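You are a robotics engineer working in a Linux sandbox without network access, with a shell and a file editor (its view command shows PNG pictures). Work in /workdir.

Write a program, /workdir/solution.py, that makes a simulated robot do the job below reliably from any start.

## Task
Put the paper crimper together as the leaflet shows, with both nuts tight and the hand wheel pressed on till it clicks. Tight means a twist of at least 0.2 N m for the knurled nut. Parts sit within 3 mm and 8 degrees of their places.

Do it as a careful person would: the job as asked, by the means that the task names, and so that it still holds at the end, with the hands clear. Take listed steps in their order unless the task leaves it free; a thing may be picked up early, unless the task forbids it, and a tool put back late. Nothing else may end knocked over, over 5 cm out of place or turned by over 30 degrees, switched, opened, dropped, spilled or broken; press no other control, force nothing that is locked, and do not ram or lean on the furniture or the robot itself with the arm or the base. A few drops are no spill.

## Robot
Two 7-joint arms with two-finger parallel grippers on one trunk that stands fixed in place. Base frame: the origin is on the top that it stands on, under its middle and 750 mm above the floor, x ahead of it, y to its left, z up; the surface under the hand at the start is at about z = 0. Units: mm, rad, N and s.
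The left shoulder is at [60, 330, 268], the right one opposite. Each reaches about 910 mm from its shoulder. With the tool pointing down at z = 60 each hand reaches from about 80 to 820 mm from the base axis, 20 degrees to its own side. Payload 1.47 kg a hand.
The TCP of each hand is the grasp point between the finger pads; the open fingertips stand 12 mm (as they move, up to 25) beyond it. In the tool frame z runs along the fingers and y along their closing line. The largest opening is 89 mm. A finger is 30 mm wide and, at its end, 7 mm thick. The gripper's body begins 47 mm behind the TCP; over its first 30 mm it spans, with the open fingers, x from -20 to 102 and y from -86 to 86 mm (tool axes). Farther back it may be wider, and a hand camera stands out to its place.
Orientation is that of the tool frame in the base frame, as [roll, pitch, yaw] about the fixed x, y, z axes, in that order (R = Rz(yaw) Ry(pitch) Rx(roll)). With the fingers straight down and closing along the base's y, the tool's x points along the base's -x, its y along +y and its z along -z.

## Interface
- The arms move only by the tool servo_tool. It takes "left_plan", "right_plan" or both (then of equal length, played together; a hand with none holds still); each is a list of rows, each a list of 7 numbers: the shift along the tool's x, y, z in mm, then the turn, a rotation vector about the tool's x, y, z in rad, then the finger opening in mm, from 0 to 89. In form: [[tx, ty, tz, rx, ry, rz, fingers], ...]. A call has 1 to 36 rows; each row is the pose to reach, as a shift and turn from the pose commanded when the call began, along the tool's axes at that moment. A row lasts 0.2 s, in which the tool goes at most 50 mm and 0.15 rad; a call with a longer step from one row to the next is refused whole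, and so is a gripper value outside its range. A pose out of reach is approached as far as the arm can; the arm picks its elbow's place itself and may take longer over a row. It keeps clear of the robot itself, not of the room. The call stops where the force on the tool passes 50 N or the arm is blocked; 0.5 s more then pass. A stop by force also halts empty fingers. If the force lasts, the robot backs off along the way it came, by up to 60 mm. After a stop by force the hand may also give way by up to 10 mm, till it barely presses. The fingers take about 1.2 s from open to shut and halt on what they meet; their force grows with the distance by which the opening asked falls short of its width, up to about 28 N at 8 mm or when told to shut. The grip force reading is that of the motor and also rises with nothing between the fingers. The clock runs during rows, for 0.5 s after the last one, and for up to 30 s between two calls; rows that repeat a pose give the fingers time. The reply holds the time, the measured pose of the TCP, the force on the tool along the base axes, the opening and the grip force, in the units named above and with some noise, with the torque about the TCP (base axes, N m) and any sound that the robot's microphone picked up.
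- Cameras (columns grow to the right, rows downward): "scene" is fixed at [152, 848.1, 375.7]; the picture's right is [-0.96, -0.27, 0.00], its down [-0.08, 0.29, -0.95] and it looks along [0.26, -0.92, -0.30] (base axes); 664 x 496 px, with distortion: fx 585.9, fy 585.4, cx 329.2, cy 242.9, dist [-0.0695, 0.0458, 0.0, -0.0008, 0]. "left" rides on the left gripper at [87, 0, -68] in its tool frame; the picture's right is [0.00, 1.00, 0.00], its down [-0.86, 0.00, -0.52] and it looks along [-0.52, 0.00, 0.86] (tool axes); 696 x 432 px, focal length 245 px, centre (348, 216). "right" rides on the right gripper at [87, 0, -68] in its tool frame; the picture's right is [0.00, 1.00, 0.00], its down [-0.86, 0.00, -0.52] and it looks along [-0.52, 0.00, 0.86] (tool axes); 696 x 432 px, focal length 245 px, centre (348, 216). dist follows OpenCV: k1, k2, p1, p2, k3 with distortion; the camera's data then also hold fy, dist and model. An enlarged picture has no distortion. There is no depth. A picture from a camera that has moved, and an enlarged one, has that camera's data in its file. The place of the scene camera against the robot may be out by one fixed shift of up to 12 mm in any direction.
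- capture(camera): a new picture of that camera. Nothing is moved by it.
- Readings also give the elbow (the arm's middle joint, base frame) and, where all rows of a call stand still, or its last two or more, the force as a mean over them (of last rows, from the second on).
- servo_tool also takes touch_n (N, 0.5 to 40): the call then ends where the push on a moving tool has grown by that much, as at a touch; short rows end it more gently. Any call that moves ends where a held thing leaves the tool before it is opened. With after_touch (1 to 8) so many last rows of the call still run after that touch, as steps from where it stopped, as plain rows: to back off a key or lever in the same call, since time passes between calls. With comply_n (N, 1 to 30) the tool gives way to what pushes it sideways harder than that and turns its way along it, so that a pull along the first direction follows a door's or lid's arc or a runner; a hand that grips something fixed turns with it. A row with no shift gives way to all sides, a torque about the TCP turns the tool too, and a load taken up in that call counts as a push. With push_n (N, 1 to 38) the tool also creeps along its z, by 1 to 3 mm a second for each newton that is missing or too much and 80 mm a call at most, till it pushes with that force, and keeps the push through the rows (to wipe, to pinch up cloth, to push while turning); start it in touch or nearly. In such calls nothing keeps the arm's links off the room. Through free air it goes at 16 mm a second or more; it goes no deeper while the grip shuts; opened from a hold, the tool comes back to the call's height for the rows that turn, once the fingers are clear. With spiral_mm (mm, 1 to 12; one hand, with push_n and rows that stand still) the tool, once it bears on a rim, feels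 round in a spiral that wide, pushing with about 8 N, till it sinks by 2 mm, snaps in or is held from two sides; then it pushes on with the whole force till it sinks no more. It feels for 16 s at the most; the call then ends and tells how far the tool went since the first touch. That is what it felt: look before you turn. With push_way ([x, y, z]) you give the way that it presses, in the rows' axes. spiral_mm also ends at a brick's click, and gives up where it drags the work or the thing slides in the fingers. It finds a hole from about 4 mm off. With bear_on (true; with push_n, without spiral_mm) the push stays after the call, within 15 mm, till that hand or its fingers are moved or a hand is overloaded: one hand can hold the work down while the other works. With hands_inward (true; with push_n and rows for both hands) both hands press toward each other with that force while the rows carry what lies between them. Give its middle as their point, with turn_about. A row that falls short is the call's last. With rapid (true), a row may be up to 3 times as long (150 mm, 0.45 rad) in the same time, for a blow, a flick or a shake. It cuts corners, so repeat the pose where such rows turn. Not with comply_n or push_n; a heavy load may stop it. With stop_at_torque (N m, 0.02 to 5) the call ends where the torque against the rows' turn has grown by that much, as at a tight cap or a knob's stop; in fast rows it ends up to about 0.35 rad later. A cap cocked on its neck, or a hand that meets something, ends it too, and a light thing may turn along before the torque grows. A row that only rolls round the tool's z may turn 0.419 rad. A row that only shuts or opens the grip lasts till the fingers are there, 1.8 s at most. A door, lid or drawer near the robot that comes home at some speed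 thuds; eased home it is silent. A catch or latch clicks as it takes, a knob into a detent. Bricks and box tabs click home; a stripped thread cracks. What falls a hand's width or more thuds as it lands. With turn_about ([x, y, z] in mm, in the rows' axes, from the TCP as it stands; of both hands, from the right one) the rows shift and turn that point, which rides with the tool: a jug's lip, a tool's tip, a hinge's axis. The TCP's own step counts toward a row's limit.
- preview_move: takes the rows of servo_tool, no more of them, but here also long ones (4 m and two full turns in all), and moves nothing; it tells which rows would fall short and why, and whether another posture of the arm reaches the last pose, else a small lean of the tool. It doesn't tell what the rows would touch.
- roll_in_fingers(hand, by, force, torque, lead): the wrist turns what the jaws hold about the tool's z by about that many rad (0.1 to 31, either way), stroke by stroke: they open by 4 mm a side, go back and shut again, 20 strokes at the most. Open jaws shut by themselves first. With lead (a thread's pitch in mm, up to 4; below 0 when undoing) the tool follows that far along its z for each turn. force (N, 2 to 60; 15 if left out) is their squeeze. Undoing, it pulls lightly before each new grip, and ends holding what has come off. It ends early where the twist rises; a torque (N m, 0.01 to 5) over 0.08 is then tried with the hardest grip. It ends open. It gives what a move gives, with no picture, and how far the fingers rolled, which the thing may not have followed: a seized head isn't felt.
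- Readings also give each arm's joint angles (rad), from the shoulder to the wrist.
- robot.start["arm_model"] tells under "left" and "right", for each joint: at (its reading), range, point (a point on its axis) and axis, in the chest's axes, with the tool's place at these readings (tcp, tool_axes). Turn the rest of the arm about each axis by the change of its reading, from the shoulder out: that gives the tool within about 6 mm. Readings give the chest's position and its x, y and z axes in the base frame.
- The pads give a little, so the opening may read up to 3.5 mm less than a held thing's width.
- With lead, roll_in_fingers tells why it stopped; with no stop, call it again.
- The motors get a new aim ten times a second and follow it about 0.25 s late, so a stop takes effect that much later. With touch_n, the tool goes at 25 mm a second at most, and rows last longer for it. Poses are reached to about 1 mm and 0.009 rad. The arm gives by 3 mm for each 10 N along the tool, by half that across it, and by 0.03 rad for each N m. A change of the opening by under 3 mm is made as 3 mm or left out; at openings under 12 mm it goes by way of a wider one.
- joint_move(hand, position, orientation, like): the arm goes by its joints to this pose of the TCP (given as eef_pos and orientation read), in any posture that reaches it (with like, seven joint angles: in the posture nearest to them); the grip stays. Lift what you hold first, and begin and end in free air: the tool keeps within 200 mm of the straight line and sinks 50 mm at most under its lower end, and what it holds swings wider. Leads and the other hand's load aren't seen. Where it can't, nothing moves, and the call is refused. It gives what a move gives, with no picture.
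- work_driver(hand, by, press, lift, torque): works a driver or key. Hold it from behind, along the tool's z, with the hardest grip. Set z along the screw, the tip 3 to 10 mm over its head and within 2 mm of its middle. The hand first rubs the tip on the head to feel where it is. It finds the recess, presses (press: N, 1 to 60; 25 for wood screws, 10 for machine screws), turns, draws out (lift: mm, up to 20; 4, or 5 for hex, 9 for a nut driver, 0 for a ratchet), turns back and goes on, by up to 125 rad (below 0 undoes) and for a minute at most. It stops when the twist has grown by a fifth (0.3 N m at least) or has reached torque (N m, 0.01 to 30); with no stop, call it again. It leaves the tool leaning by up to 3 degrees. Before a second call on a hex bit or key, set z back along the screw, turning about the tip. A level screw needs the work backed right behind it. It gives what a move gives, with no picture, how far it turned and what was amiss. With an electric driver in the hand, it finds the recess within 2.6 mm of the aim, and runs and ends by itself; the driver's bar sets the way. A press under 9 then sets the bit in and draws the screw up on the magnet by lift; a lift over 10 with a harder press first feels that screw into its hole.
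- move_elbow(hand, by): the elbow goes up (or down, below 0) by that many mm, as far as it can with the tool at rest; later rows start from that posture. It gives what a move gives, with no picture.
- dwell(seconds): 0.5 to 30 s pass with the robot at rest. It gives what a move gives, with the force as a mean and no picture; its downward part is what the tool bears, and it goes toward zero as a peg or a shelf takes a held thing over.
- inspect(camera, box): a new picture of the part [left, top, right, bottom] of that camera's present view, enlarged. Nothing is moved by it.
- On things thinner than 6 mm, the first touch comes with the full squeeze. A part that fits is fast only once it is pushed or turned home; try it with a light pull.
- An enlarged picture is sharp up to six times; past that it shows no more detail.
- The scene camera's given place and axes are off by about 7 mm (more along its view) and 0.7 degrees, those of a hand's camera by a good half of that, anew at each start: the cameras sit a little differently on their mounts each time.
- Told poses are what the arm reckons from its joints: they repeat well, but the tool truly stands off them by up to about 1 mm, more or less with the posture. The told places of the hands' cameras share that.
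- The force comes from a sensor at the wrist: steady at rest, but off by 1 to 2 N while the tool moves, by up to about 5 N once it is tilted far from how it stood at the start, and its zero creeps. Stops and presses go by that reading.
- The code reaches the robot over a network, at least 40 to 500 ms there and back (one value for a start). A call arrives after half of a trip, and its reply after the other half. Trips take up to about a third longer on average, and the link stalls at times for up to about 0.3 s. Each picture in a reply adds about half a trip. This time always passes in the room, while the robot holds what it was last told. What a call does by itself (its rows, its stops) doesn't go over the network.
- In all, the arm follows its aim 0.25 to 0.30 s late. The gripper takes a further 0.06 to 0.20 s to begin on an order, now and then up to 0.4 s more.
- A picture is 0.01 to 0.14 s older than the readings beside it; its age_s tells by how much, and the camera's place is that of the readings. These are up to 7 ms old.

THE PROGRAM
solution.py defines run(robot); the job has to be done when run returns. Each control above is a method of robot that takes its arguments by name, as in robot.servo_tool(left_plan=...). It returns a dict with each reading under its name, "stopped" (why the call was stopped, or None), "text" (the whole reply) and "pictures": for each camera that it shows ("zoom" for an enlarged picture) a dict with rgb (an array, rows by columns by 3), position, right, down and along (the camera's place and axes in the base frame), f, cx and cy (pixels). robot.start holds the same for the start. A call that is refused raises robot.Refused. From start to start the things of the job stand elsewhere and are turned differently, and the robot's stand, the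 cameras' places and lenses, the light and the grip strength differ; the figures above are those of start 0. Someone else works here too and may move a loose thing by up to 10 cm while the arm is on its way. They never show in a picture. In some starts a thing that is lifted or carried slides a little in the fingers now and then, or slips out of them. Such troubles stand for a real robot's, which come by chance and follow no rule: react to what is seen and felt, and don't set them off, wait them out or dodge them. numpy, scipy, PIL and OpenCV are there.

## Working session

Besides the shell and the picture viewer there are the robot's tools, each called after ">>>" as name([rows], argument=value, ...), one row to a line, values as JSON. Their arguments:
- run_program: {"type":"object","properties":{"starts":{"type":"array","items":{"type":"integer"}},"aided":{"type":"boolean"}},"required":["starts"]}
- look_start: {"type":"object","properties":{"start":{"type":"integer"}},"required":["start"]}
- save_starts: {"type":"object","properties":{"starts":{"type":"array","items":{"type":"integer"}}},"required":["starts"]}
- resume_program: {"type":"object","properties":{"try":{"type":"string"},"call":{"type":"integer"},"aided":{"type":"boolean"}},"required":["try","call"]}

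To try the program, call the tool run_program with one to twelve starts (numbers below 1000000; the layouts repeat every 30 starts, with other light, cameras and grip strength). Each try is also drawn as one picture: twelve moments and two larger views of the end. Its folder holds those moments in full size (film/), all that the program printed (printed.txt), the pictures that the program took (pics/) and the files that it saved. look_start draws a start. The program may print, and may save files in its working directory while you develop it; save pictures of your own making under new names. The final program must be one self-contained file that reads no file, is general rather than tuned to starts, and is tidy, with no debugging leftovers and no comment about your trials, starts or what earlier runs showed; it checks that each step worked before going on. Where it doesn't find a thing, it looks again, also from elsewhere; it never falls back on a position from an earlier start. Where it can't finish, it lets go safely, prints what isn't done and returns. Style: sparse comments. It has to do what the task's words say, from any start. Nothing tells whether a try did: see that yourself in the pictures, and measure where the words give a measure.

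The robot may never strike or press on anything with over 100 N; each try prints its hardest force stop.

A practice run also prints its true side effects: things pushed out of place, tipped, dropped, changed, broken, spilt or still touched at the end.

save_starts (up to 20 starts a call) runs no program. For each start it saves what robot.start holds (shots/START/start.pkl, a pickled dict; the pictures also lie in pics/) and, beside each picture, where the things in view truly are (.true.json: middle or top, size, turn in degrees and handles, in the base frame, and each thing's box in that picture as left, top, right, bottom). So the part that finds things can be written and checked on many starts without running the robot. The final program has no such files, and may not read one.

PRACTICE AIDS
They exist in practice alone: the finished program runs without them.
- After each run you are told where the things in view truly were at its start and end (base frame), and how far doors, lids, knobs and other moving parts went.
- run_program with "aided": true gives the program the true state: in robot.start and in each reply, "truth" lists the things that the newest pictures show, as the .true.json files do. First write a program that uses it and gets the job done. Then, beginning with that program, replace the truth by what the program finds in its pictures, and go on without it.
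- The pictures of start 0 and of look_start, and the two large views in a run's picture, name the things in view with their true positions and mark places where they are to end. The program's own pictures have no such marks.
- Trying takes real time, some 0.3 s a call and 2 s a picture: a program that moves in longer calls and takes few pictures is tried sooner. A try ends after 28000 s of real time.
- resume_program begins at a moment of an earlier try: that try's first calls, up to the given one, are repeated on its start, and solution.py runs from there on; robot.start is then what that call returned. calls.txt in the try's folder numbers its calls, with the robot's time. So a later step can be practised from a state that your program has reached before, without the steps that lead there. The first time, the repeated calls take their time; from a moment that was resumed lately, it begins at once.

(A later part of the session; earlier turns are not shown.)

>>> run_program(starts=[0,1,2,3,4,5,6,7])

```text
start 0: the program ran to its end; ended at 286 s after 85 calls; force stops 0; side effects: none; picture: runs/029_start0/film.png
truly, at the start (base frame, mm): crimper frame middle [259.0, -33.0, 70.0], turned -172.0 degrees; bearing block middle [284.0, -110.0, 13.0], turned -12.0 degrees; pressure block middle [285.0, -253.0, 22.0], turned -172.0 degrees; bearing block middle [303.0, -317.0, 22.0], turned -120.0 degrees; pressure block middle [214.0, -420.0, 22.0], turned -132.0 degrees; drive roller middle [193.0, 291.0, 23.0], turned 178.0 degrees; top roller middle [283.0, 299.0, 23.0], turned 178.0 degrees; bridge plate middle [188.0, -277.0, 23.0], turned -97.0 degrees; knurled nut middle [417.0, -299.0, 10.0], turned -124.0 degrees; knurled nut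 middle [326.0, -225.0, 19.0], turned -115.0 degrees; hand wheel middle [315.0, 158.0, 22.0], turned 60.0 degrees; glue nozzle middle [480.0, -345.0, 169.0], turned to 120.0 degrees (shut 0.0, open 120.0); glue bottle collar middle [480.0, -345.0, 150.0], turned -128.0 degrees; wide three-petal cone middle [432.0, 96.0, 18.0], its own corners [[397.0, 130.0, 16.0], [405.0, 57.0, 9.0], [423.0, 57.0, 30.0], [458.0, 102.0, 3.0]], 49% lying open; narrow three-petal cone middle [429.0, 14.0, 27.0], its own corners [[403.0, 43.0, 2.0], [417.0, -24.0, 2.0], [454.0, -14.0, 2.0], [460.0, 41.0, 1.0]], 67% lying open; glue bottle middle [480.0, -345.0, 78.0], turned -128.0 degrees
truly, at the end (base frame, mm): crimper frame middle [259.0, -33.0, 70.0], turned -172.0 degrees; bearing block middle [284.0, -110.0, 13.0], turned -12.0 degrees; pressure block middle [285.0, -253.0, 22.0], turned -172.0 degrees; bearing block middle [303.0, -317.0, 22.0], turned -120.0 degrees; pressure block middle [214.0, -420.0, 22.0], turned -132.0 degrees; drive roller middle [193.0, 291.0, 23.0], turned 178.0 degrees; top roller middle [283.0, 299.0, 23.0], turned 178.0 degrees; bridge plate middle [188.0, -277.0, 23.0], turned -97.0 degrees; knurled nut middle [417.0, -299.0, 10.0], turned -124.0 degrees; knurled nut middle [326.0, -225.0, 19.0], turned -115.0 degrees; hand wheel middle [315.0, 158.0, 22.0], turned 60.0 degrees; thirty second key middle [207.0, -559.0, 99.0], slid to -0.0 (shut 0.0, open 2.0); sixty second key middle [207.0, -589.0, 99.0], slid to -0.0 (shut 0.0, open 2.0); nail lamp middle [248.0, -564.0, 50.0], turned -90.0 degrees; glue nozzle middle [480.0, -345.0, 169.0], turned to 120.0 degrees (shut 0.0, open 120.0); glue bottle collar middle [480.0, -345.0, 150.0], turned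 -128.0 degrees
truly, parts that move: glue nozzle turns from 0 (shut) to 120 (open) degrees: 120 at the start, 120 to 120 on the way, 120 at the end; thirty second key slides from 0 (shut) to 2 (open) mm: -0 at the start, -0 to -0 on the way, -0 at the end; sixty second key slides from 0 (shut) to 2 (open) mm: -0 at the start, -0 to -0 on the way, -0 at the end

start 1: the program ran to its end; ended at 287 s after 93 calls; force stops 0; side effects: none; picture: runs/029_start1/film.png
truly, at the start (base frame, mm): crimper frame middle [228.0, -21.0, 70.0], turned 40.0 degrees; bearing block middle [273.0, -346.0, 22.0], turned 7.0 degrees; pressure block middle [347.0, -305.0, 22.0], turned 86.0 degrees; bearing block middle [388.0, -380.0, 10.0], turned -19.0 degrees; pressure block middle [343.0, -170.0, 22.0], turned -140.0 degrees; drive roller middle [201.0, 311.0, 23.0], turned 175.0 degrees; top roller middle [291.0, 315.0, 23.0], turned 175.0 degrees; bridge plate middle [192.0, -234.0, 23.0], turned 40.0 degrees; knurled nut middle [218.0, -399.0, 19.0], turned -154.0 degrees; knurled nut middle [354.0, -426.0, 19.0], turned -178.0 degrees; hand wheel middle [298.0, 147.0, 22.0], turned 47.0 degrees; glue nozzle middle [480.0, -345.0, 169.0], turned to 120.0 degrees (shut 0.0, open 120.0); glue bottle collar middle [480.0, -345.0, 150.0], turned -128.0 degrees; glue bottle middle [480.0, -345.0, 78.0], turned -128.0 degrees; wide three-petal cone middle [432.0, 96.0, 18.0], its own corners [[397.0, 130.0, 16.0], [405.0, 57.0, 9.0], [423.0, 57.0, 30.0], [458.0, 102.0, 3.0]], 49% lying open; narrow three-petal cone middle [429.0, 14.0, 27.0], its own corners [[403.0, 43.0, 2.0], [417.0, -24.0, 2.0], [454.0, -14.0, 2.0], [460.0, 41.0, 1.0]], 67%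 lying open
truly, at the end (base frame, mm): crimper frame middle [228.0, -21.0, 70.0], turned 40.0 degrees; bearing block middle [273.0, -346.0, 22.0], turned 7.0 degrees; pressure block middle [347.0, -305.0, 22.0], turned 86.0 degrees; bearing block middle [388.0, -380.0, 10.0], turned -19.0 degrees; pressure block middle [343.0, -170.0, 22.0], turned -140.0 degrees; drive roller middle [201.0, 311.0, 23.0], turned 175.0 degrees; top roller middle [291.0, 315.0, 23.0], turned 175.0 degrees; bridge plate middle [192.0, -234.0, 23.0], turned 40.0 degrees; knurled nut middle [218.0, -399.0, 19.0], turned -154.0 degrees; knurled nut middle [354.0, -426.0, 19.0], turned -178.0 degrees; hand wheel middle [298.0, 147.0, 22.0], turned 47.0 degrees; thirty second key middle [207.0, -559.0, 99.0], slid to -0.0 (shut 0.0, open 2.0); sixty second key middle [207.0, -589.0, 99.0], slid to -0.0 (shut 0.0, open 2.0); nail lamp middle [248.0, -564.0, 50.0], turned -90.0 degrees; glue nozzle middle [480.0, -345.0, 169.0], turned to 120.0 degrees (shut 0.0, open 120.0); glue bottle collar middle [480.0, -345.0, 150.0], turned -128.0 degrees
truly, parts that move: glue nozzle turns from 0 (shut) to 120 (open) degrees: 120 at the start, 120 to 120 on the way, 120 at the end; thirty second key slides from 0 (shut) to 2 (open) mm: -0 at the start, -0 to -0 on the way, -0 at the end; sixty second key slides from 0 (shut) to 2 (open) mm: -0 at the start, -0 to -0 on the way, -0 at the end

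start 2: the program ran to its end; ended at 308 s after 87 calls; force stops 0; side effects: none; picture: runs/029_start2/film.png
truly, at the start (base frame, mm): crimper frame middle [225.0, -3.0, 70.0], turned 98.0 degrees; bearing block middle [335.0, -212.0, 22.0], turned 141.0 degrees; pressure block middle [292.0, -144.0, 22.0], turned -64.0 degrees; bearing block middle [358.0, -419.0, 22.0], turned 160.0 degrees; pressure block middle [285.0, -375.0, 22.0], turned -149.0 degrees; drive roller middle [184.0, 304.0, 23.0], turned 179.0 degrees; top roller middle [274.0, 313.0, 23.0], turned 179.0 degrees; bridge plate middle [189.0, -227.0, 23.0], turned 160.0 degrees; knurled nut middle [186.0, -371.0, 19.0], turned -8.0 degrees; knurled nut middle [189.0, -420.0, 19.0], turned 166.0 degrees; hand wheel middle [293.0, 190.0, 22.0], turned -19.0 degrees; glue nozzle middle [480.0, -345.0, 169.0], turned to 120.0 degrees (shut 0.0, open 120.0); glue bottle collar middle [480.0, -345.0, 150.0], turned -128.0 degrees; wide three-petal cone middle [432.0, 96.0, 18.0], its own corners [[397.0, 130.0, 16.0], [405.0, 57.0, 9.0], [423.0, 57.0, 30.0], [458.0, 102.0, 3.0]], 49% lying open; leaflet middle [668.0, 180.0, 133.0], turned -90.0 degrees; narrow three-petal cone middle [429.0, 14.0, 27.0], its own corners [[403.0, 43.0, 2.0], [417.0, -24.0, 2.0], [454.0, -14.0, 2.0], [460.0, 41.0, 1.0]], 67% lying open
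truly, at the end (base frame, mm): crimper frame middle [225.0, -3.0, 70.0], turned 98.0 degrees; bearing block middle [335.0, -212.0, 22.0], turned 141.0 degrees; pressure block middle [292.0, -144.0, 22.0], turned -64.0 degrees; bearing block middle [358.0, -419.0, 22.0], turned 160.0 degrees; pressure block middle [285.0, -375.0, 22.0], turned -149.0 degrees; drive roller middle [184.0, 304.0, 23.0], turned 179.0 degrees; top roller middle [274.0, 313.0, 23.0], turned 179.0 degrees; bridge plate middle [189.0, -227.0, 23.0], turned 160.0 degrees; knurled nut middle [186.0, -371.0, 19.0], turned -8.0 degrees; knurled nut middle [189.0, -420.0, 19.0], turned 166.0 degrees; hand wheel middle [293.0, 190.0, 22.0], turned -19.0 degrees; thirty second key middle [207.0, -559.0, 99.0], slid to -0.0 (shut 0.0, open 2.0); sixty second key middle [207.0, -589.0, 99.0], slid to -0.0 (shut 0.0, open 2.0); nail lamp middle [248.0, -564.0, 50.0], turned -90.0 degrees; glue nozzle middle [480.0, -345.0, 169.0], turned to 120.0 degrees (shut 0.0, open 120.0); glue bottle collar middle [480.0, -345.0, 150.0], turned -128.0 degrees
truly, parts that move: glue nozzle turns from 0 (shut) to 120 (open) degrees: 120 at the start, 120 to 120 on the way, 120 at the end; thirty second key slides from 0 (shut) to 2 (open) mm: -0 at the start, -0 to -0 on the way, -0 at the end; sixty second key slides from 0 (shut) to 2 (open) mm: -0 at the start, -0 to -0 on the way, -0 at the end

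start 3: the program ran to its end; ended at 277 s after 81 calls; force stops 0; side effects: none; picture: runs/029_start3/film.png
truly, at the start (base frame, mm): crimper frame middle [280.0, 13.0, 70.0], turned 103.0 degrees; bearing block middle [352.0, -169.0, 22.0], turned -166.0 degrees; pressure block middle [195.0, -364.0, 22.0], turned 24.0 degrees; bearing block middle [360.0, -391.0, 22.0], turned -48.0 degrees; pressure block middle [261.0, -421.0, 22.0], turned -7.0 degrees; drive roller middle [212.0, 323.0, 23.0], turned -177.0 degrees; top roller middle [301.0, 338.0, 23.0], turned -177.0 degrees; bridge plate middle [190.0, -259.0, 23.0], turned -89.0 degrees; knurled nut middle [349.0, -231.0, 19.0], turned 30.0 degrees; knurled nut middle [360.0, -280.0, 19.0], turned -15.0 degrees; hand wheel middle [348.0, 221.0, 22.0], turned -25.0 degrees; glue nozzle middle [480.0, -345.0, 169.0], turned to 120.0 degrees (shut 0.0, open 120.0); glue bottle collar middle [480.0, -345.0, 150.0], turned -128.0 degrees; glue bottle middle [480.0, -345.0, 78.0], turned -128.0 degrees; parts board middle [262.0, -285.0, 5.0], turned -90.0 degrees; bird house ornament middle [509.0, -607.0, 138.0], turned -144.0 degrees
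truly, at the end (base frame, mm): crimper frame middle [280.0, 13.0, 70.0], turned 103.0 degrees; bearing block middle [352.0, -169.0, 22.0], turned -166.0 degrees; pressure block middle [195.0, -364.0, 22.0], turned 24.0 degrees; bearing block middle [360.0, -391.0, 22.0], turned -48.0 degrees; pressure block middle [261.0, -421.0, 22.0], turned -7.0 degrees; drive roller middle [212.0, 323.0, 23.0], turned -177.0 degrees; top roller middle [301.0, 338.0, 23.0], turned -177.0 degrees; bridge plate middle [190.0, -259.0, 23.0], turned -89.0 degrees; knurled nut middle [349.0, -231.0, 19.0], turned 30.0 degrees; knurled nut middle [360.0, -280.0, 19.0], turned -15.0 degrees; hand wheel middle [348.0, 221.0, 22.0], turned -25.0 degrees; thirty second key middle [207.0, -559.0, 99.0], slid to -0.0 (shut 0.0, open 2.0); sixty second key middle [207.0, -589.0, 99.0], slid to -0.0 (shut 0.0, open 2.0); nail lamp middle [249.0, -564.0, 50.0], turned -90.0 degrees; glue nozzle middle [480.0, -345.0, 169.0], turned to 120.0 degrees (shut 0.0, open 120.0); glue bottle collar middle [480.0, -345.0, 150.0], turned -128.0 degrees
truly, parts that move: glue nozzle turns from 0 (shut) to 120 (open) degrees: 120 at the start, 120 to 120 on the way, 120 at the end; thirty second key slides from 0 (shut) to 2 (open) mm: -0 at the start, -0 to -0 on the way, -0 at the end; sixty second key slides from 0 (shut) to 2 (open) mm: -0 at the start, -0 to -0 on the way, -0 at the end

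start 4: the program ran to its end; ended at 259 s after 81 calls; force stops 0; side effects: none; picture: runs/029_start4/film.png
truly, at the start (base frame, mm): crimper frame middle [315.0, 27.0, 70.0], turned -77.0 degrees; bearing block middle [381.0, -276.0, 10.0], turned -123.0 degrees; pressure block middle [294.0, -217.0, 22.0], turned 151.0 degrees; bearing block middle [183.0, -247.0, 22.0], turned -68.0 degrees; pressure block middle [344.0, -314.0, 22.0], turned 12.0 degrees; drive roller middle [204.0, 316.0, 23.0], turned -171.0 degrees; top roller middle [291.0, 340.0, 23.0], turned -171.0 degrees; bridge plate middle [343.0, -148.0, 23.0], turned -174.0 degrees; knurled nut middle [268.0, -423.0, 19.0], turned -165.0 degrees; knurled nut middle [345.0, -397.0, 19.0], turned 66.0 degrees; hand wheel middle [354.0, 230.0, 22.0], turned -31.0 degrees; glue nozzle middle [480.0, -345.0, 169.0], turned to 120.0 degrees (shut 0.0, open 120.0); glue bottle collar middle [480.0, -345.0, 150.0], turned -128.0 degrees; wide three-petal cone middle [432.0, 96.0, 18.0], its own corners [[397.0, 130.0, 16.0], [405.0, 57.0, 9.0], [423.0, 57.0, 30.0], [458.0, 102.0, 3.0]], 49% lying open; narrow three-petal cone middle [429.0, 14.0, 27.0], its own corners [[403.0, 43.0, 2.0], [417.0, -24.0, 2.0], [454.0, -14.0, 2.0], [460.0, 41.0, 1.0]], 67% lying open; flattened three-petal cone middle [509.0, 186.0, 12.0], its own corners [[501.0, 207.0, 1.0], [474.0, 158.0, 0.0], [560.0, 142.0, 5.0], [505.0, 208.0, 3.0]], 62% lying open
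truly, at the end (base frame, mm): crimper frame middle [315.0, 27.0, 70.0], turned -77.0 degrees; bearing block middle [381.0, -276.0, 10.0], turned -123.0 degrees; pressure block middle [294.0, -217.0, 22.0], turned 151.0 degrees; bearing block middle [183.0, -247.0, 22.0], turned -68.0 degrees; pressure block middle [344.0, -314.0, 22.0], turned 12.0 degrees; drive roller middle [204.0, 316.0, 23.0], turned -171.0 degrees; top roller middle [291.0, 340.0, 23.0], turned -171.0 degrees; bridge plate middle [343.0, -148.0, 23.0], turned -174.0 degrees; knurled nut middle [268.0, -423.0, 19.0], turned -165.0 degrees; knurled nut middle [345.0, -397.0, 19.0], turned 66.0 degrees; hand wheel middle [354.0, 230.0, 22.0], turned -31.0 degrees; thirty second key middle [207.0, -559.0, 99.0], slid to -0.0 (shut 0.0, open 2.0); sixty second key middle [207.0, -589.0, 99.0], slid to -0.0 (shut 0.0, open 2.0); nail lamp middle [248.0, -564.0, 50.0], turned -90.0 degrees; glue nozzle middle [480.0, -345.0, 169.0], turned to 120.0 degrees (shut 0.0, open 120.0); glue bottle collar middle [480.0, -345.0, 150.0], turned -128.0 degrees
truly, parts that move: glue nozzle turns from 0 (shut) to 120 (open) degrees: 120 at the start, 120 to 120 on the way, 120 at the end; thirty second key slides from 0 (shut) to 2 (open) mm: -0 at the start, -0 to -0 on the way, -0 at the end; sixty second key slides from 0 (shut) to 2 (open) mm: -0 at the start, -0 to -0 on the way, -0 at the end

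start 5: the program ran to its end; ended at 242 s after 81 calls; force stops 0; side effects: none; picture: runs/029_start5/film.png
truly, at the start (base frame, mm): crimper frame middle [260.0, -38.0, 70.0], turned -26.0 degrees; bearing block middle [309.0, -272.0, 22.0], turned 124.0 degrees; pressure block middle [199.0, -327.0, 22.0], turned -177.0 degrees; bearing block middle [391.0, -381.0, 10.0], turned -122.0 degrees; pressure block middle [280.0, -418.0, 22.0], turned 119.0 degrees; drive roller middle [208.0, 297.0, 23.0], turned -176.0 degrees; top roller middle [297.0, 315.0, 23.0], turned -176.0 degrees; bridge plate middle [240.0, -215.0, 23.0], turned -88.0 degrees; knurled nut middle [250.0, -311.0, 19.0], turned 76.0 degrees; knurled nut middle [232.0, -394.0, 19.0], turned 38.0 degrees; hand wheel middle [332.0, 184.0, 22.0], turned -109.0 degrees; glue nozzle middle [480.0, -345.0, 169.0], turned to 120.0 degrees (shut 0.0, open 120.0); glue bottle collar middle [480.0, -345.0, 150.0], turned -128.0 degrees; glue bottle middle [480.0, -345.0, 78.0], turned -128.0 degrees; parts board middle [262.0, -285.0, 5.0], turned -90.0 degrees; narrow three-petal cone middle [429.0, 14.0, 27.0], its own corners [[403.0, 43.0, 2.0], [417.0, -24.0, 2.0], [454.0, -14.0, 2.0], [460.0, 41.0, 1.0]], 67% lying open
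truly, at the end (base frame, mm): crimper frame middle [260.0, -38.0, 70.0], turned -26.0 degrees; bearing block middle [309.0, -272.0, 22.0], turned 124.0 degrees; pressure block middle [199.0, -327.0, 22.0], turned -177.0 degrees; bearing block middle [391.0, -381.0, 10.0], turned -122.0 degrees; pressure block middle [280.0, -418.0, 22.0], turned 119.0 degrees; drive roller middle [208.0, 297.0, 23.0], turned -176.0 degrees; top roller middle [297.0, 315.0, 23.0], turned -176.0 degrees; bridge plate middle [240.0, -215.0, 23.0], turned -88.0 degrees; knurled nut middle [250.0, -311.0, 19.0], turned 76.0 degrees; knurled nut middle [232.0, -394.0, 19.0], turned 38.0 degrees; hand wheel middle [332.0, 184.0, 22.0], turned -109.0 degrees; thirty second key middle [207.0, -559.0, 99.0], slid to -0.0 (shut 0.0, open 2.0); sixty second key middle [207.0, -589.0, 99.0], slid to -0.0 (shut 0.0, open 2.0); nail lamp middle [248.0, -564.0, 50.0], turned -90.0 degrees; glue nozzle middle [480.0, -345.0, 169.0], turned to 120.0 degrees (shut 0.0, open 120.0); glue bottle collar middle [480.0, -345.0, 150.0], turned -128.0 degrees
truly, parts that move: glue nozzle turns from 0 (shut) to 120 (open) degrees: 120 at the start, 120 to 120 on the way, 120 at the end; thirty second key slides from 0 (shut) to 2 (open) mm: -0 at the start, -0 to -0 on the way, -0 at the end; sixty second key slides from 0 (shut) to 2 (open) mm: -0 at the start, -0 to -0 on the way, -0 at the end

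start 6: the program ran to its end; ended at 250 s after 85 calls; force stops 0; side effects: none; picture: runs/029_start6/film.png
truly, at the start (base frame, mm): crimper frame middle [259.0, -7.0, 70.0], turned -74.0 degrees; bearing block middle [274.0, -343.0, 22.0], turned -16.0 degrees; pressure block middle [354.0, -282.0, 22.0], turned -82.0 degrees; bearing block middle [384.0, -375.0, 10.0], turned 108.0 degrees; pressure block middle [208.0, -395.0, 22.0], turned -28.0 degrees; drive roller middle [210.0, 314.0, 23.0], turned -172.0 degrees; top roller middle [297.0, 337.0, 23.0], turned -172.0 degrees; bridge plate middle [240.0, -215.0, 23.0], turned -88.0 degrees; knurled nut middle [325.0, -420.0, 19.0], turned 50.0 degrees; knurled nut middle [188.0, -343.0, 19.0], turned 131.0 degrees; hand wheel middle [196.0, 170.0, 22.0], turned 113.0 degrees; glue nozzle middle [480.0, -345.0, 169.0], turned to 120.0 degrees (shut 0.0, open 120.0); glue bottle collar middle [480.0, -345.0, 150.0], turned -128.0 degrees; narrow three-petal cone middle [429.0, 14.0, 27.0], its own corners [[403.0, 43.0, 2.0], [417.0, -24.0, 2.0], [454.0, -14.0, 2.0], [460.0, 41.0, 1.0]], 67% lying open; wide three-petal cone middle [432.0, 96.0, 18.0], its own corners [[397.0, 130.0, 16.0], [405.0, 57.0, 9.0], [423.0, 57.0, 30.0], [458.0, 102.0, 3.0]], 49% lying open; wide two-petal cone middle [496.0, -36.0, 11.0], its own corners [[466.0, -28.0, 23.0], [486.0, -63.0, 1.0], [497.0, -70.0, 15.0], [514.0, -21.0, 4.0]], 47% lying open
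truly, at the end (base frame, mm): crimper frame middle [259.0, -7.0, 70.0], turned -74.0 degrees; bearing block middle [274.0, -343.0, 22.0], turned -16.0 degrees; pressure block middle [354.0, -282.0, 22.0], turned -82.0 degrees; bearing block middle [384.0, -375.0, 10.0], turned 108.0 degrees; pressure block middle [208.0, -395.0, 22.0], turned -28.0 degrees; drive roller middle [210.0, 314.0, 23.0], turned -172.0 degrees; top roller middle [297.0, 337.0, 23.0], turned -172.0 degrees; bridge plate middle [240.0, -215.0, 23.0], turned -88.0 degrees; knurled nut middle [325.0, -420.0, 19.0], turned 50.0 degrees; knurled nut middle [188.0, -343.0, 19.0], turned 131.0 degrees; hand wheel middle [196.0, 170.0, 22.0], turned 113.0 degrees; thirty second key middle [207.0, -559.0, 99.0], slid to -0.0 (shut 0.0, open 2.0); sixty second key middle [207.0, -589.0, 99.0], slid to -0.0 (shut 0.0, open 2.0); nail lamp middle [248.0, -564.0, 50.0], turned -90.0 degrees; glue nozzle middle [480.0, -345.0, 169.0], turned to 120.0 degrees (shut 0.0, open 120.0); glue bottle collar middle [480.0, -345.0, 150.0], turned -128.0 degrees
truly, parts that move: glue nozzle turns from 0 (shut) to 120 (open) degrees: 120 at the start, 120 to 120 on the way, 120 at the end; thirty second key slides from 0 (shut) to 2 (open) mm: -0 at the start, -0 to -0 on the way, -0 at the end; sixty second key slides from 0 (shut) to 2 (open) mm: -0 at the start, -0 to -0 on the way, -0 at the end

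start 7: the program ran to its end; ended at 255 s after 77 calls; force stops 0; side effects: none; picture: runs/029_start7/film.png
truly, at the start (base frame, mm): crimper frame middle [295.0, 4.0, 70.0], turned -107.0 degrees; bearing block middle [195.0, -324.0, 22.0], turned 63.0 degrees; pressure block middle [295.0, -233.0, 22.0], turned 90.0 degrees; bearing block middle [249.0, -320.0, 22.0], turned -81.0 degrees; pressure block middle [321.0, -114.0, 10.0], turned -144.0 degrees; drive roller middle [211.0, 300.0, 23.0], turned -180.0 degrees; top roller middle [301.0, 311.0, 23.0], turned -180.0 degrees; bridge plate middle [188.0, -124.0, 20.0], turned 180.0 degrees; knurled nut middle [304.0, -392.0, 19.0], turned 113.0 degrees; knurled nut middle [387.0, -398.0, 13.0], turned -90.0 degrees; hand wheel middle [183.0, 179.0, 22.0], turned -97.0 degrees; glue nozzle middle [480.0, -345.0, 169.0], turned to 120.0 degrees (shut 0.0, open 120.0); glue bottle collar middle [480.0, -345.0, 150.0], turned -128.0 degrees; glue bottle middle [480.0, -345.0, 78.0], turned -128.0 degrees; wide three-petal cone middle [432.0, 96.0, 18.0], its own corners [[397.0, 130.0, 16.0], [405.0, 57.0, 9.0], [423.0, 57.0, 30.0], [458.0, 102.0, 3.0]], 49% lying open; narrow three-petal cone middle [429.0, 14.0, 27.0], its own corners [[403.0, 43.0, 2.0], [417.0, -24.0, 2.0], [454.0, -14.0, 2.0], [460.0, 41.0, 1.0]], 67% lying open
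truly, at the end (base frame, mm): crimper frame middle [295.0, 4.0, 70.0], turned -107.0 degrees; bearing block middle [195.0, -324.0, 22.0], turned 63.0 degrees; pressure block middle [295.0, -233.0, 22.0], turned 90.0 degrees; bearing block middle [249.0, -320.0, 22.0], turned -81.0 degrees; pressure block middle [321.0, -114.0, 10.0], turned -144.0 degrees; drive roller middle [211.0, 300.0, 23.0], turned -180.0 degrees; top roller middle [301.0, 311.0, 23.0], turned -180.0 degrees; bridge plate middle [188.0, -124.0, 20.0], turned 180.0 degrees; knurled nut middle [304.0, -392.0, 19.0], turned 113.0 degrees; knurled nut middle [387.0, -398.0, 13.0], turned -90.0 degrees; hand wheel middle [183.0, 179.0, 22.0], turned -97.0 degrees; thirty second key middle [207.0, -559.0, 99.0], slid to -0.0 (shut 0.0, open 2.0); sixty second key middle [207.0, -589.0, 99.0], slid to -0.0 (shut 0.0, open 2.0); nail lamp middle [248.0, -564.0, 50.0], turned -90.0 degrees; glue nozzle middle [480.0, -345.0, 169.0], turned to 120.0 degrees (shut 0.0, open 120.0); glue bottle collar middle [480.0, -345.0, 150.0], turned -128.0 degrees
truly, parts that move: glue nozzle turns from 0 (shut) to 120 (open) degrees: 120 at the start, 120 to 120 on the way, 120 at the end; thirty second key slides from 0 (shut) to 2 (open) mm: -0 at the start, -0 to -0 on the way, -0 at the end; sixty second key slides from 0 (shut) to 2 (open) mm: -0 at the start, -0 to -0 on the way, -0 at the end
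```

```bash
cd /workdir && cat runs/029_*/log.txt | grep -v 'calls 1 ' | cut -c1-230 | grep -v 'real\|REFUSED' | head -40; cat runs/029_*/log.txt | grep -c 'calls 1 '
```

```text
#43 134s FAIL the right arm finds no way there
#43 134s right 0 calls 3 t 6.1 [258.6  85.6  81. ][162. -40.  63.] 41 from [ 0.3 -0.   0.4  1.9  0.2  1.6 -2.2] like [ 2.1  0.4 -0.7  2.2 -0.7  0.8  2.4] got [ 1.  -0.4  0.1  2.1  0.   1.5  2.4]
#44 134s    preview right hand would fall short: row 8, 9 (row 8: the arm would meet the other arm; short by 3.0 mm and 0.035 rad; no clear posture reaches the last pose from here; it does with the tool turned by [0.175, -0.105, 0
#45 137s    servo fails the right hand fell short [ 5.7 10.7 -9.3][-3.9 -4.6  6.4]
#65 208s FAIL the right arm finds no way there
#65 208s right 0 calls 3 t 7.0 [ 183.7 -257.6   20. ][  33. -134.   17.] 44 from [ 0.3 -0.4 -0.1  2.4 -0.5  1.9  2.7] like [-0.8  0.4  1.3  2.7 -0.4  1.2 -2.7] got [ 1.1 -0.4 -0.5  2.1 -0.2  1.5 -2.7]
#66 208s    preview every row is in reach
#67 210s    servo ok [ 1.1 -0.6 -0.5  2.4 -0.1  2.  -2.8]
#11 26s FAIL the left arm finds no way there
#11 26s left 0 calls 3 t 5.3 [ 242.  -180.4   20. ][  7. 143. -12.] 38 from [ 2.3  0.1 -1.1  1.8  0.1  1.3  2.8] like [ 1.1  0.5  0.3  2.1 -1.4  0.7 -0.7] got [ 1.2 -0.4  0.   2.1  0.   1.5 -0.6]
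#12 26s    preview left hand would fall short: row 8, 9, 10, 11, 12 (row 8: the arm would meet the other arm; short by 18.0 mm and 0.14 rad; no clear posture reaches the last pose from here; it does with the tool turned by [-0.209
#13 30s    servo fails the left hand fell short [ 25.4 -69.6 -29. ][  7.  -15.9 -33.1]
#42 118s FAIL the right arm finds no way there
#42 118s right 0 calls 3 t 3.6 [199.7  -3.8  20. ][ 35. 133. -30.] 46 from [ 2.  -0.7 -1.2  2.1 -0.5  1.3  1. ] like [ 1.9  0.5 -0.4  2.2 -0.4  1.1 -0.8] got [ 1.2 -0.4 -0.1  2.1 -0.   1.5 -0.9]
#43 118s    preview right hand would fall short: row 7, 8 (row 7: the arm would meet the other arm; short by 5.0 mm and 0.07 rad; no clear posture reaches the last pose from here; it does with the tool turned by [-0.017, 0.209, -0
#44 120s    servo fails the right hand fell short [ -1.   -2.9 -13.1][-8.1 -4.6  5.5]
#76 243s FAIL the right arm finds no way there
#76 243s right 0 calls 3 t 4.0 [ 206.9 -177.7   20. ][  85. -112.   38.] 45 from [ 1.2 -0.1 -0.1  2.  -0.2  1.2  0.4] like [ 2.1  0.5 -1.   2.5  0.2  1.1  2.7] got [ 0.2 -0.4  0.5  2.1  0.2  1.5  2.7]
#77 243s    preview every row is in reach
#78 246s    servo ok [ 0.2 -0.4  0.7  2.2 -0.1  1.9  2.7]
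#84 264s FAIL the right arm finds no way there
#84 264s right 0 calls 3 t 7.5 [195.2 114.4  20. ][139. -79.  34.] 29 from [-0.5 -0.6  0.4  2.4  0.1  1.4 -2.7] like [ 1.7  0.6 -0.3  1.8 -0.1  1.1  2.5] got [ 1.3 -0.4  0.   2.1  0.   1.4  2.6]
#85 264s    preview right hand would fall short: row 4, 5 (row 4: the arm would meet the other arm; short by 10.0 mm and 0.052 rad; no clear posture reaches the last pose from here; it does with the tool turned by [-0.122, 0.192, 
#86 266s    servo fails the right hand fell short [  8.   26.1 -19.7][-8.3 -2.4  4.6]
#14 41s FAIL the left arm finds no way there
#14 41s left 0 calls 3 t 5.9 [279.7 -67.5  82.9][-153.  -22.  -70.] 49 from [ 0.3 -0.7  0.8  2.5 -0.2  1.2 -2.1] like [ 1.9  0.4 -0.5  2.2 -0.8  1.   2.3] got [ 1.1 -0.4 -0.   2.1 -0.   1.5  2.4]
#15 41s    preview left hand would fall short: row 10, 11 (row 10: the arm would meet the other arm; short by 6.0 mm and 0.07 rad; no clear posture reaches the last pose from here; it does with the tool turned by [0.087, -0.244, -
#16 44s    servo fails the left hand fell short [  6.1 -10.1 -10.9][ 5.8 -4.9 -7.8]
#61 223s right 1 calls 3 t 6.3 [ 185.7 -167.5   20. ][  72. -113.   29.] 49 from [ 2.   1.1 -2.   1.9  0.8  2.1  2.3] like [ 1.9  0.5 -0.9  2.4  0.3  1.3  2.7] got [ 1.3 -0.2 -0.3  2.2 -0.1  2.   3. ]
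#70 257s FAIL the right arm finds no way there
#70 257s right 0 calls 3 t 3.2 [242.7  81.  124.5][ 12. 147. -15.] 34 from [-0.1 -0.6  0.3  2.6  1.   1.7  0.9] like [ 2.2  0.3 -0.8  2.2 -0.5  1.  -1.3] got [ 1.1 -0.4  0.   2.   0.   1.5 -1.2]
#71 257s    preview right hand would fall short: row 7 (row 7: the arm would meet the other arm; short by 11.0 mm and 0.087 rad; no clear posture reaches the last pose from here; it does with the tool turned by [-0.122, 0.192, -0.
#72 259s    servo fails the right hand fell short [ 3.3  8.  -7.4][-2.6 -2.7  3.7]
#72 247s FAIL the right arm finds no way there
#72 247s right 0 calls 3 t 1.6 [216.9 145.7  20. ][155. -12.  87.] 58 from [ 1.1 -0.6  0.   2.5  0.2  1.   2.1] like [ 1.8  0.7 -0.2  2.  -1.1  1.1  2.6] got [ 1.3 -0.4 -0.   2.1 -0.   1.4  2.6]
#73 247s    preview right hand would fall short: row 5, 6, 7, 8, 9, 10, 11, 12 (row 5: the arm would meet the other arm; short by 9.0 mm and 0.087 rad; no clear posture reaches the last pose from here; it does with the tool turned
#74 249s    servo fails the right hand fell short [ 27.1  80.  -47.3][-25.3 -30.7  38.4]
#45 132s FAIL the right arm finds no way there
#45 132s right 0 calls 3 t 3.0 [213.  -35.7  70.7][ 67. 112. -33.] 54 from [ 0.3 -0.8  0.6  2.5  0.5  1.4  1.2] like [ 1.7  0.4 -0.3  2.1 -0.4  1.4 -0.4] got [ 1.  -0.4  0.1  2.1  0.   1.5 -0.5]
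#46 132s    preview right hand would fall short: row 9 (row 9: the arm would meet the other arm; short by 4.0 mm and 0.052 rad; no clear posture reaches the last pose from here; it does with the tool turned by [-0.07, 0.14, -0.209
546
```

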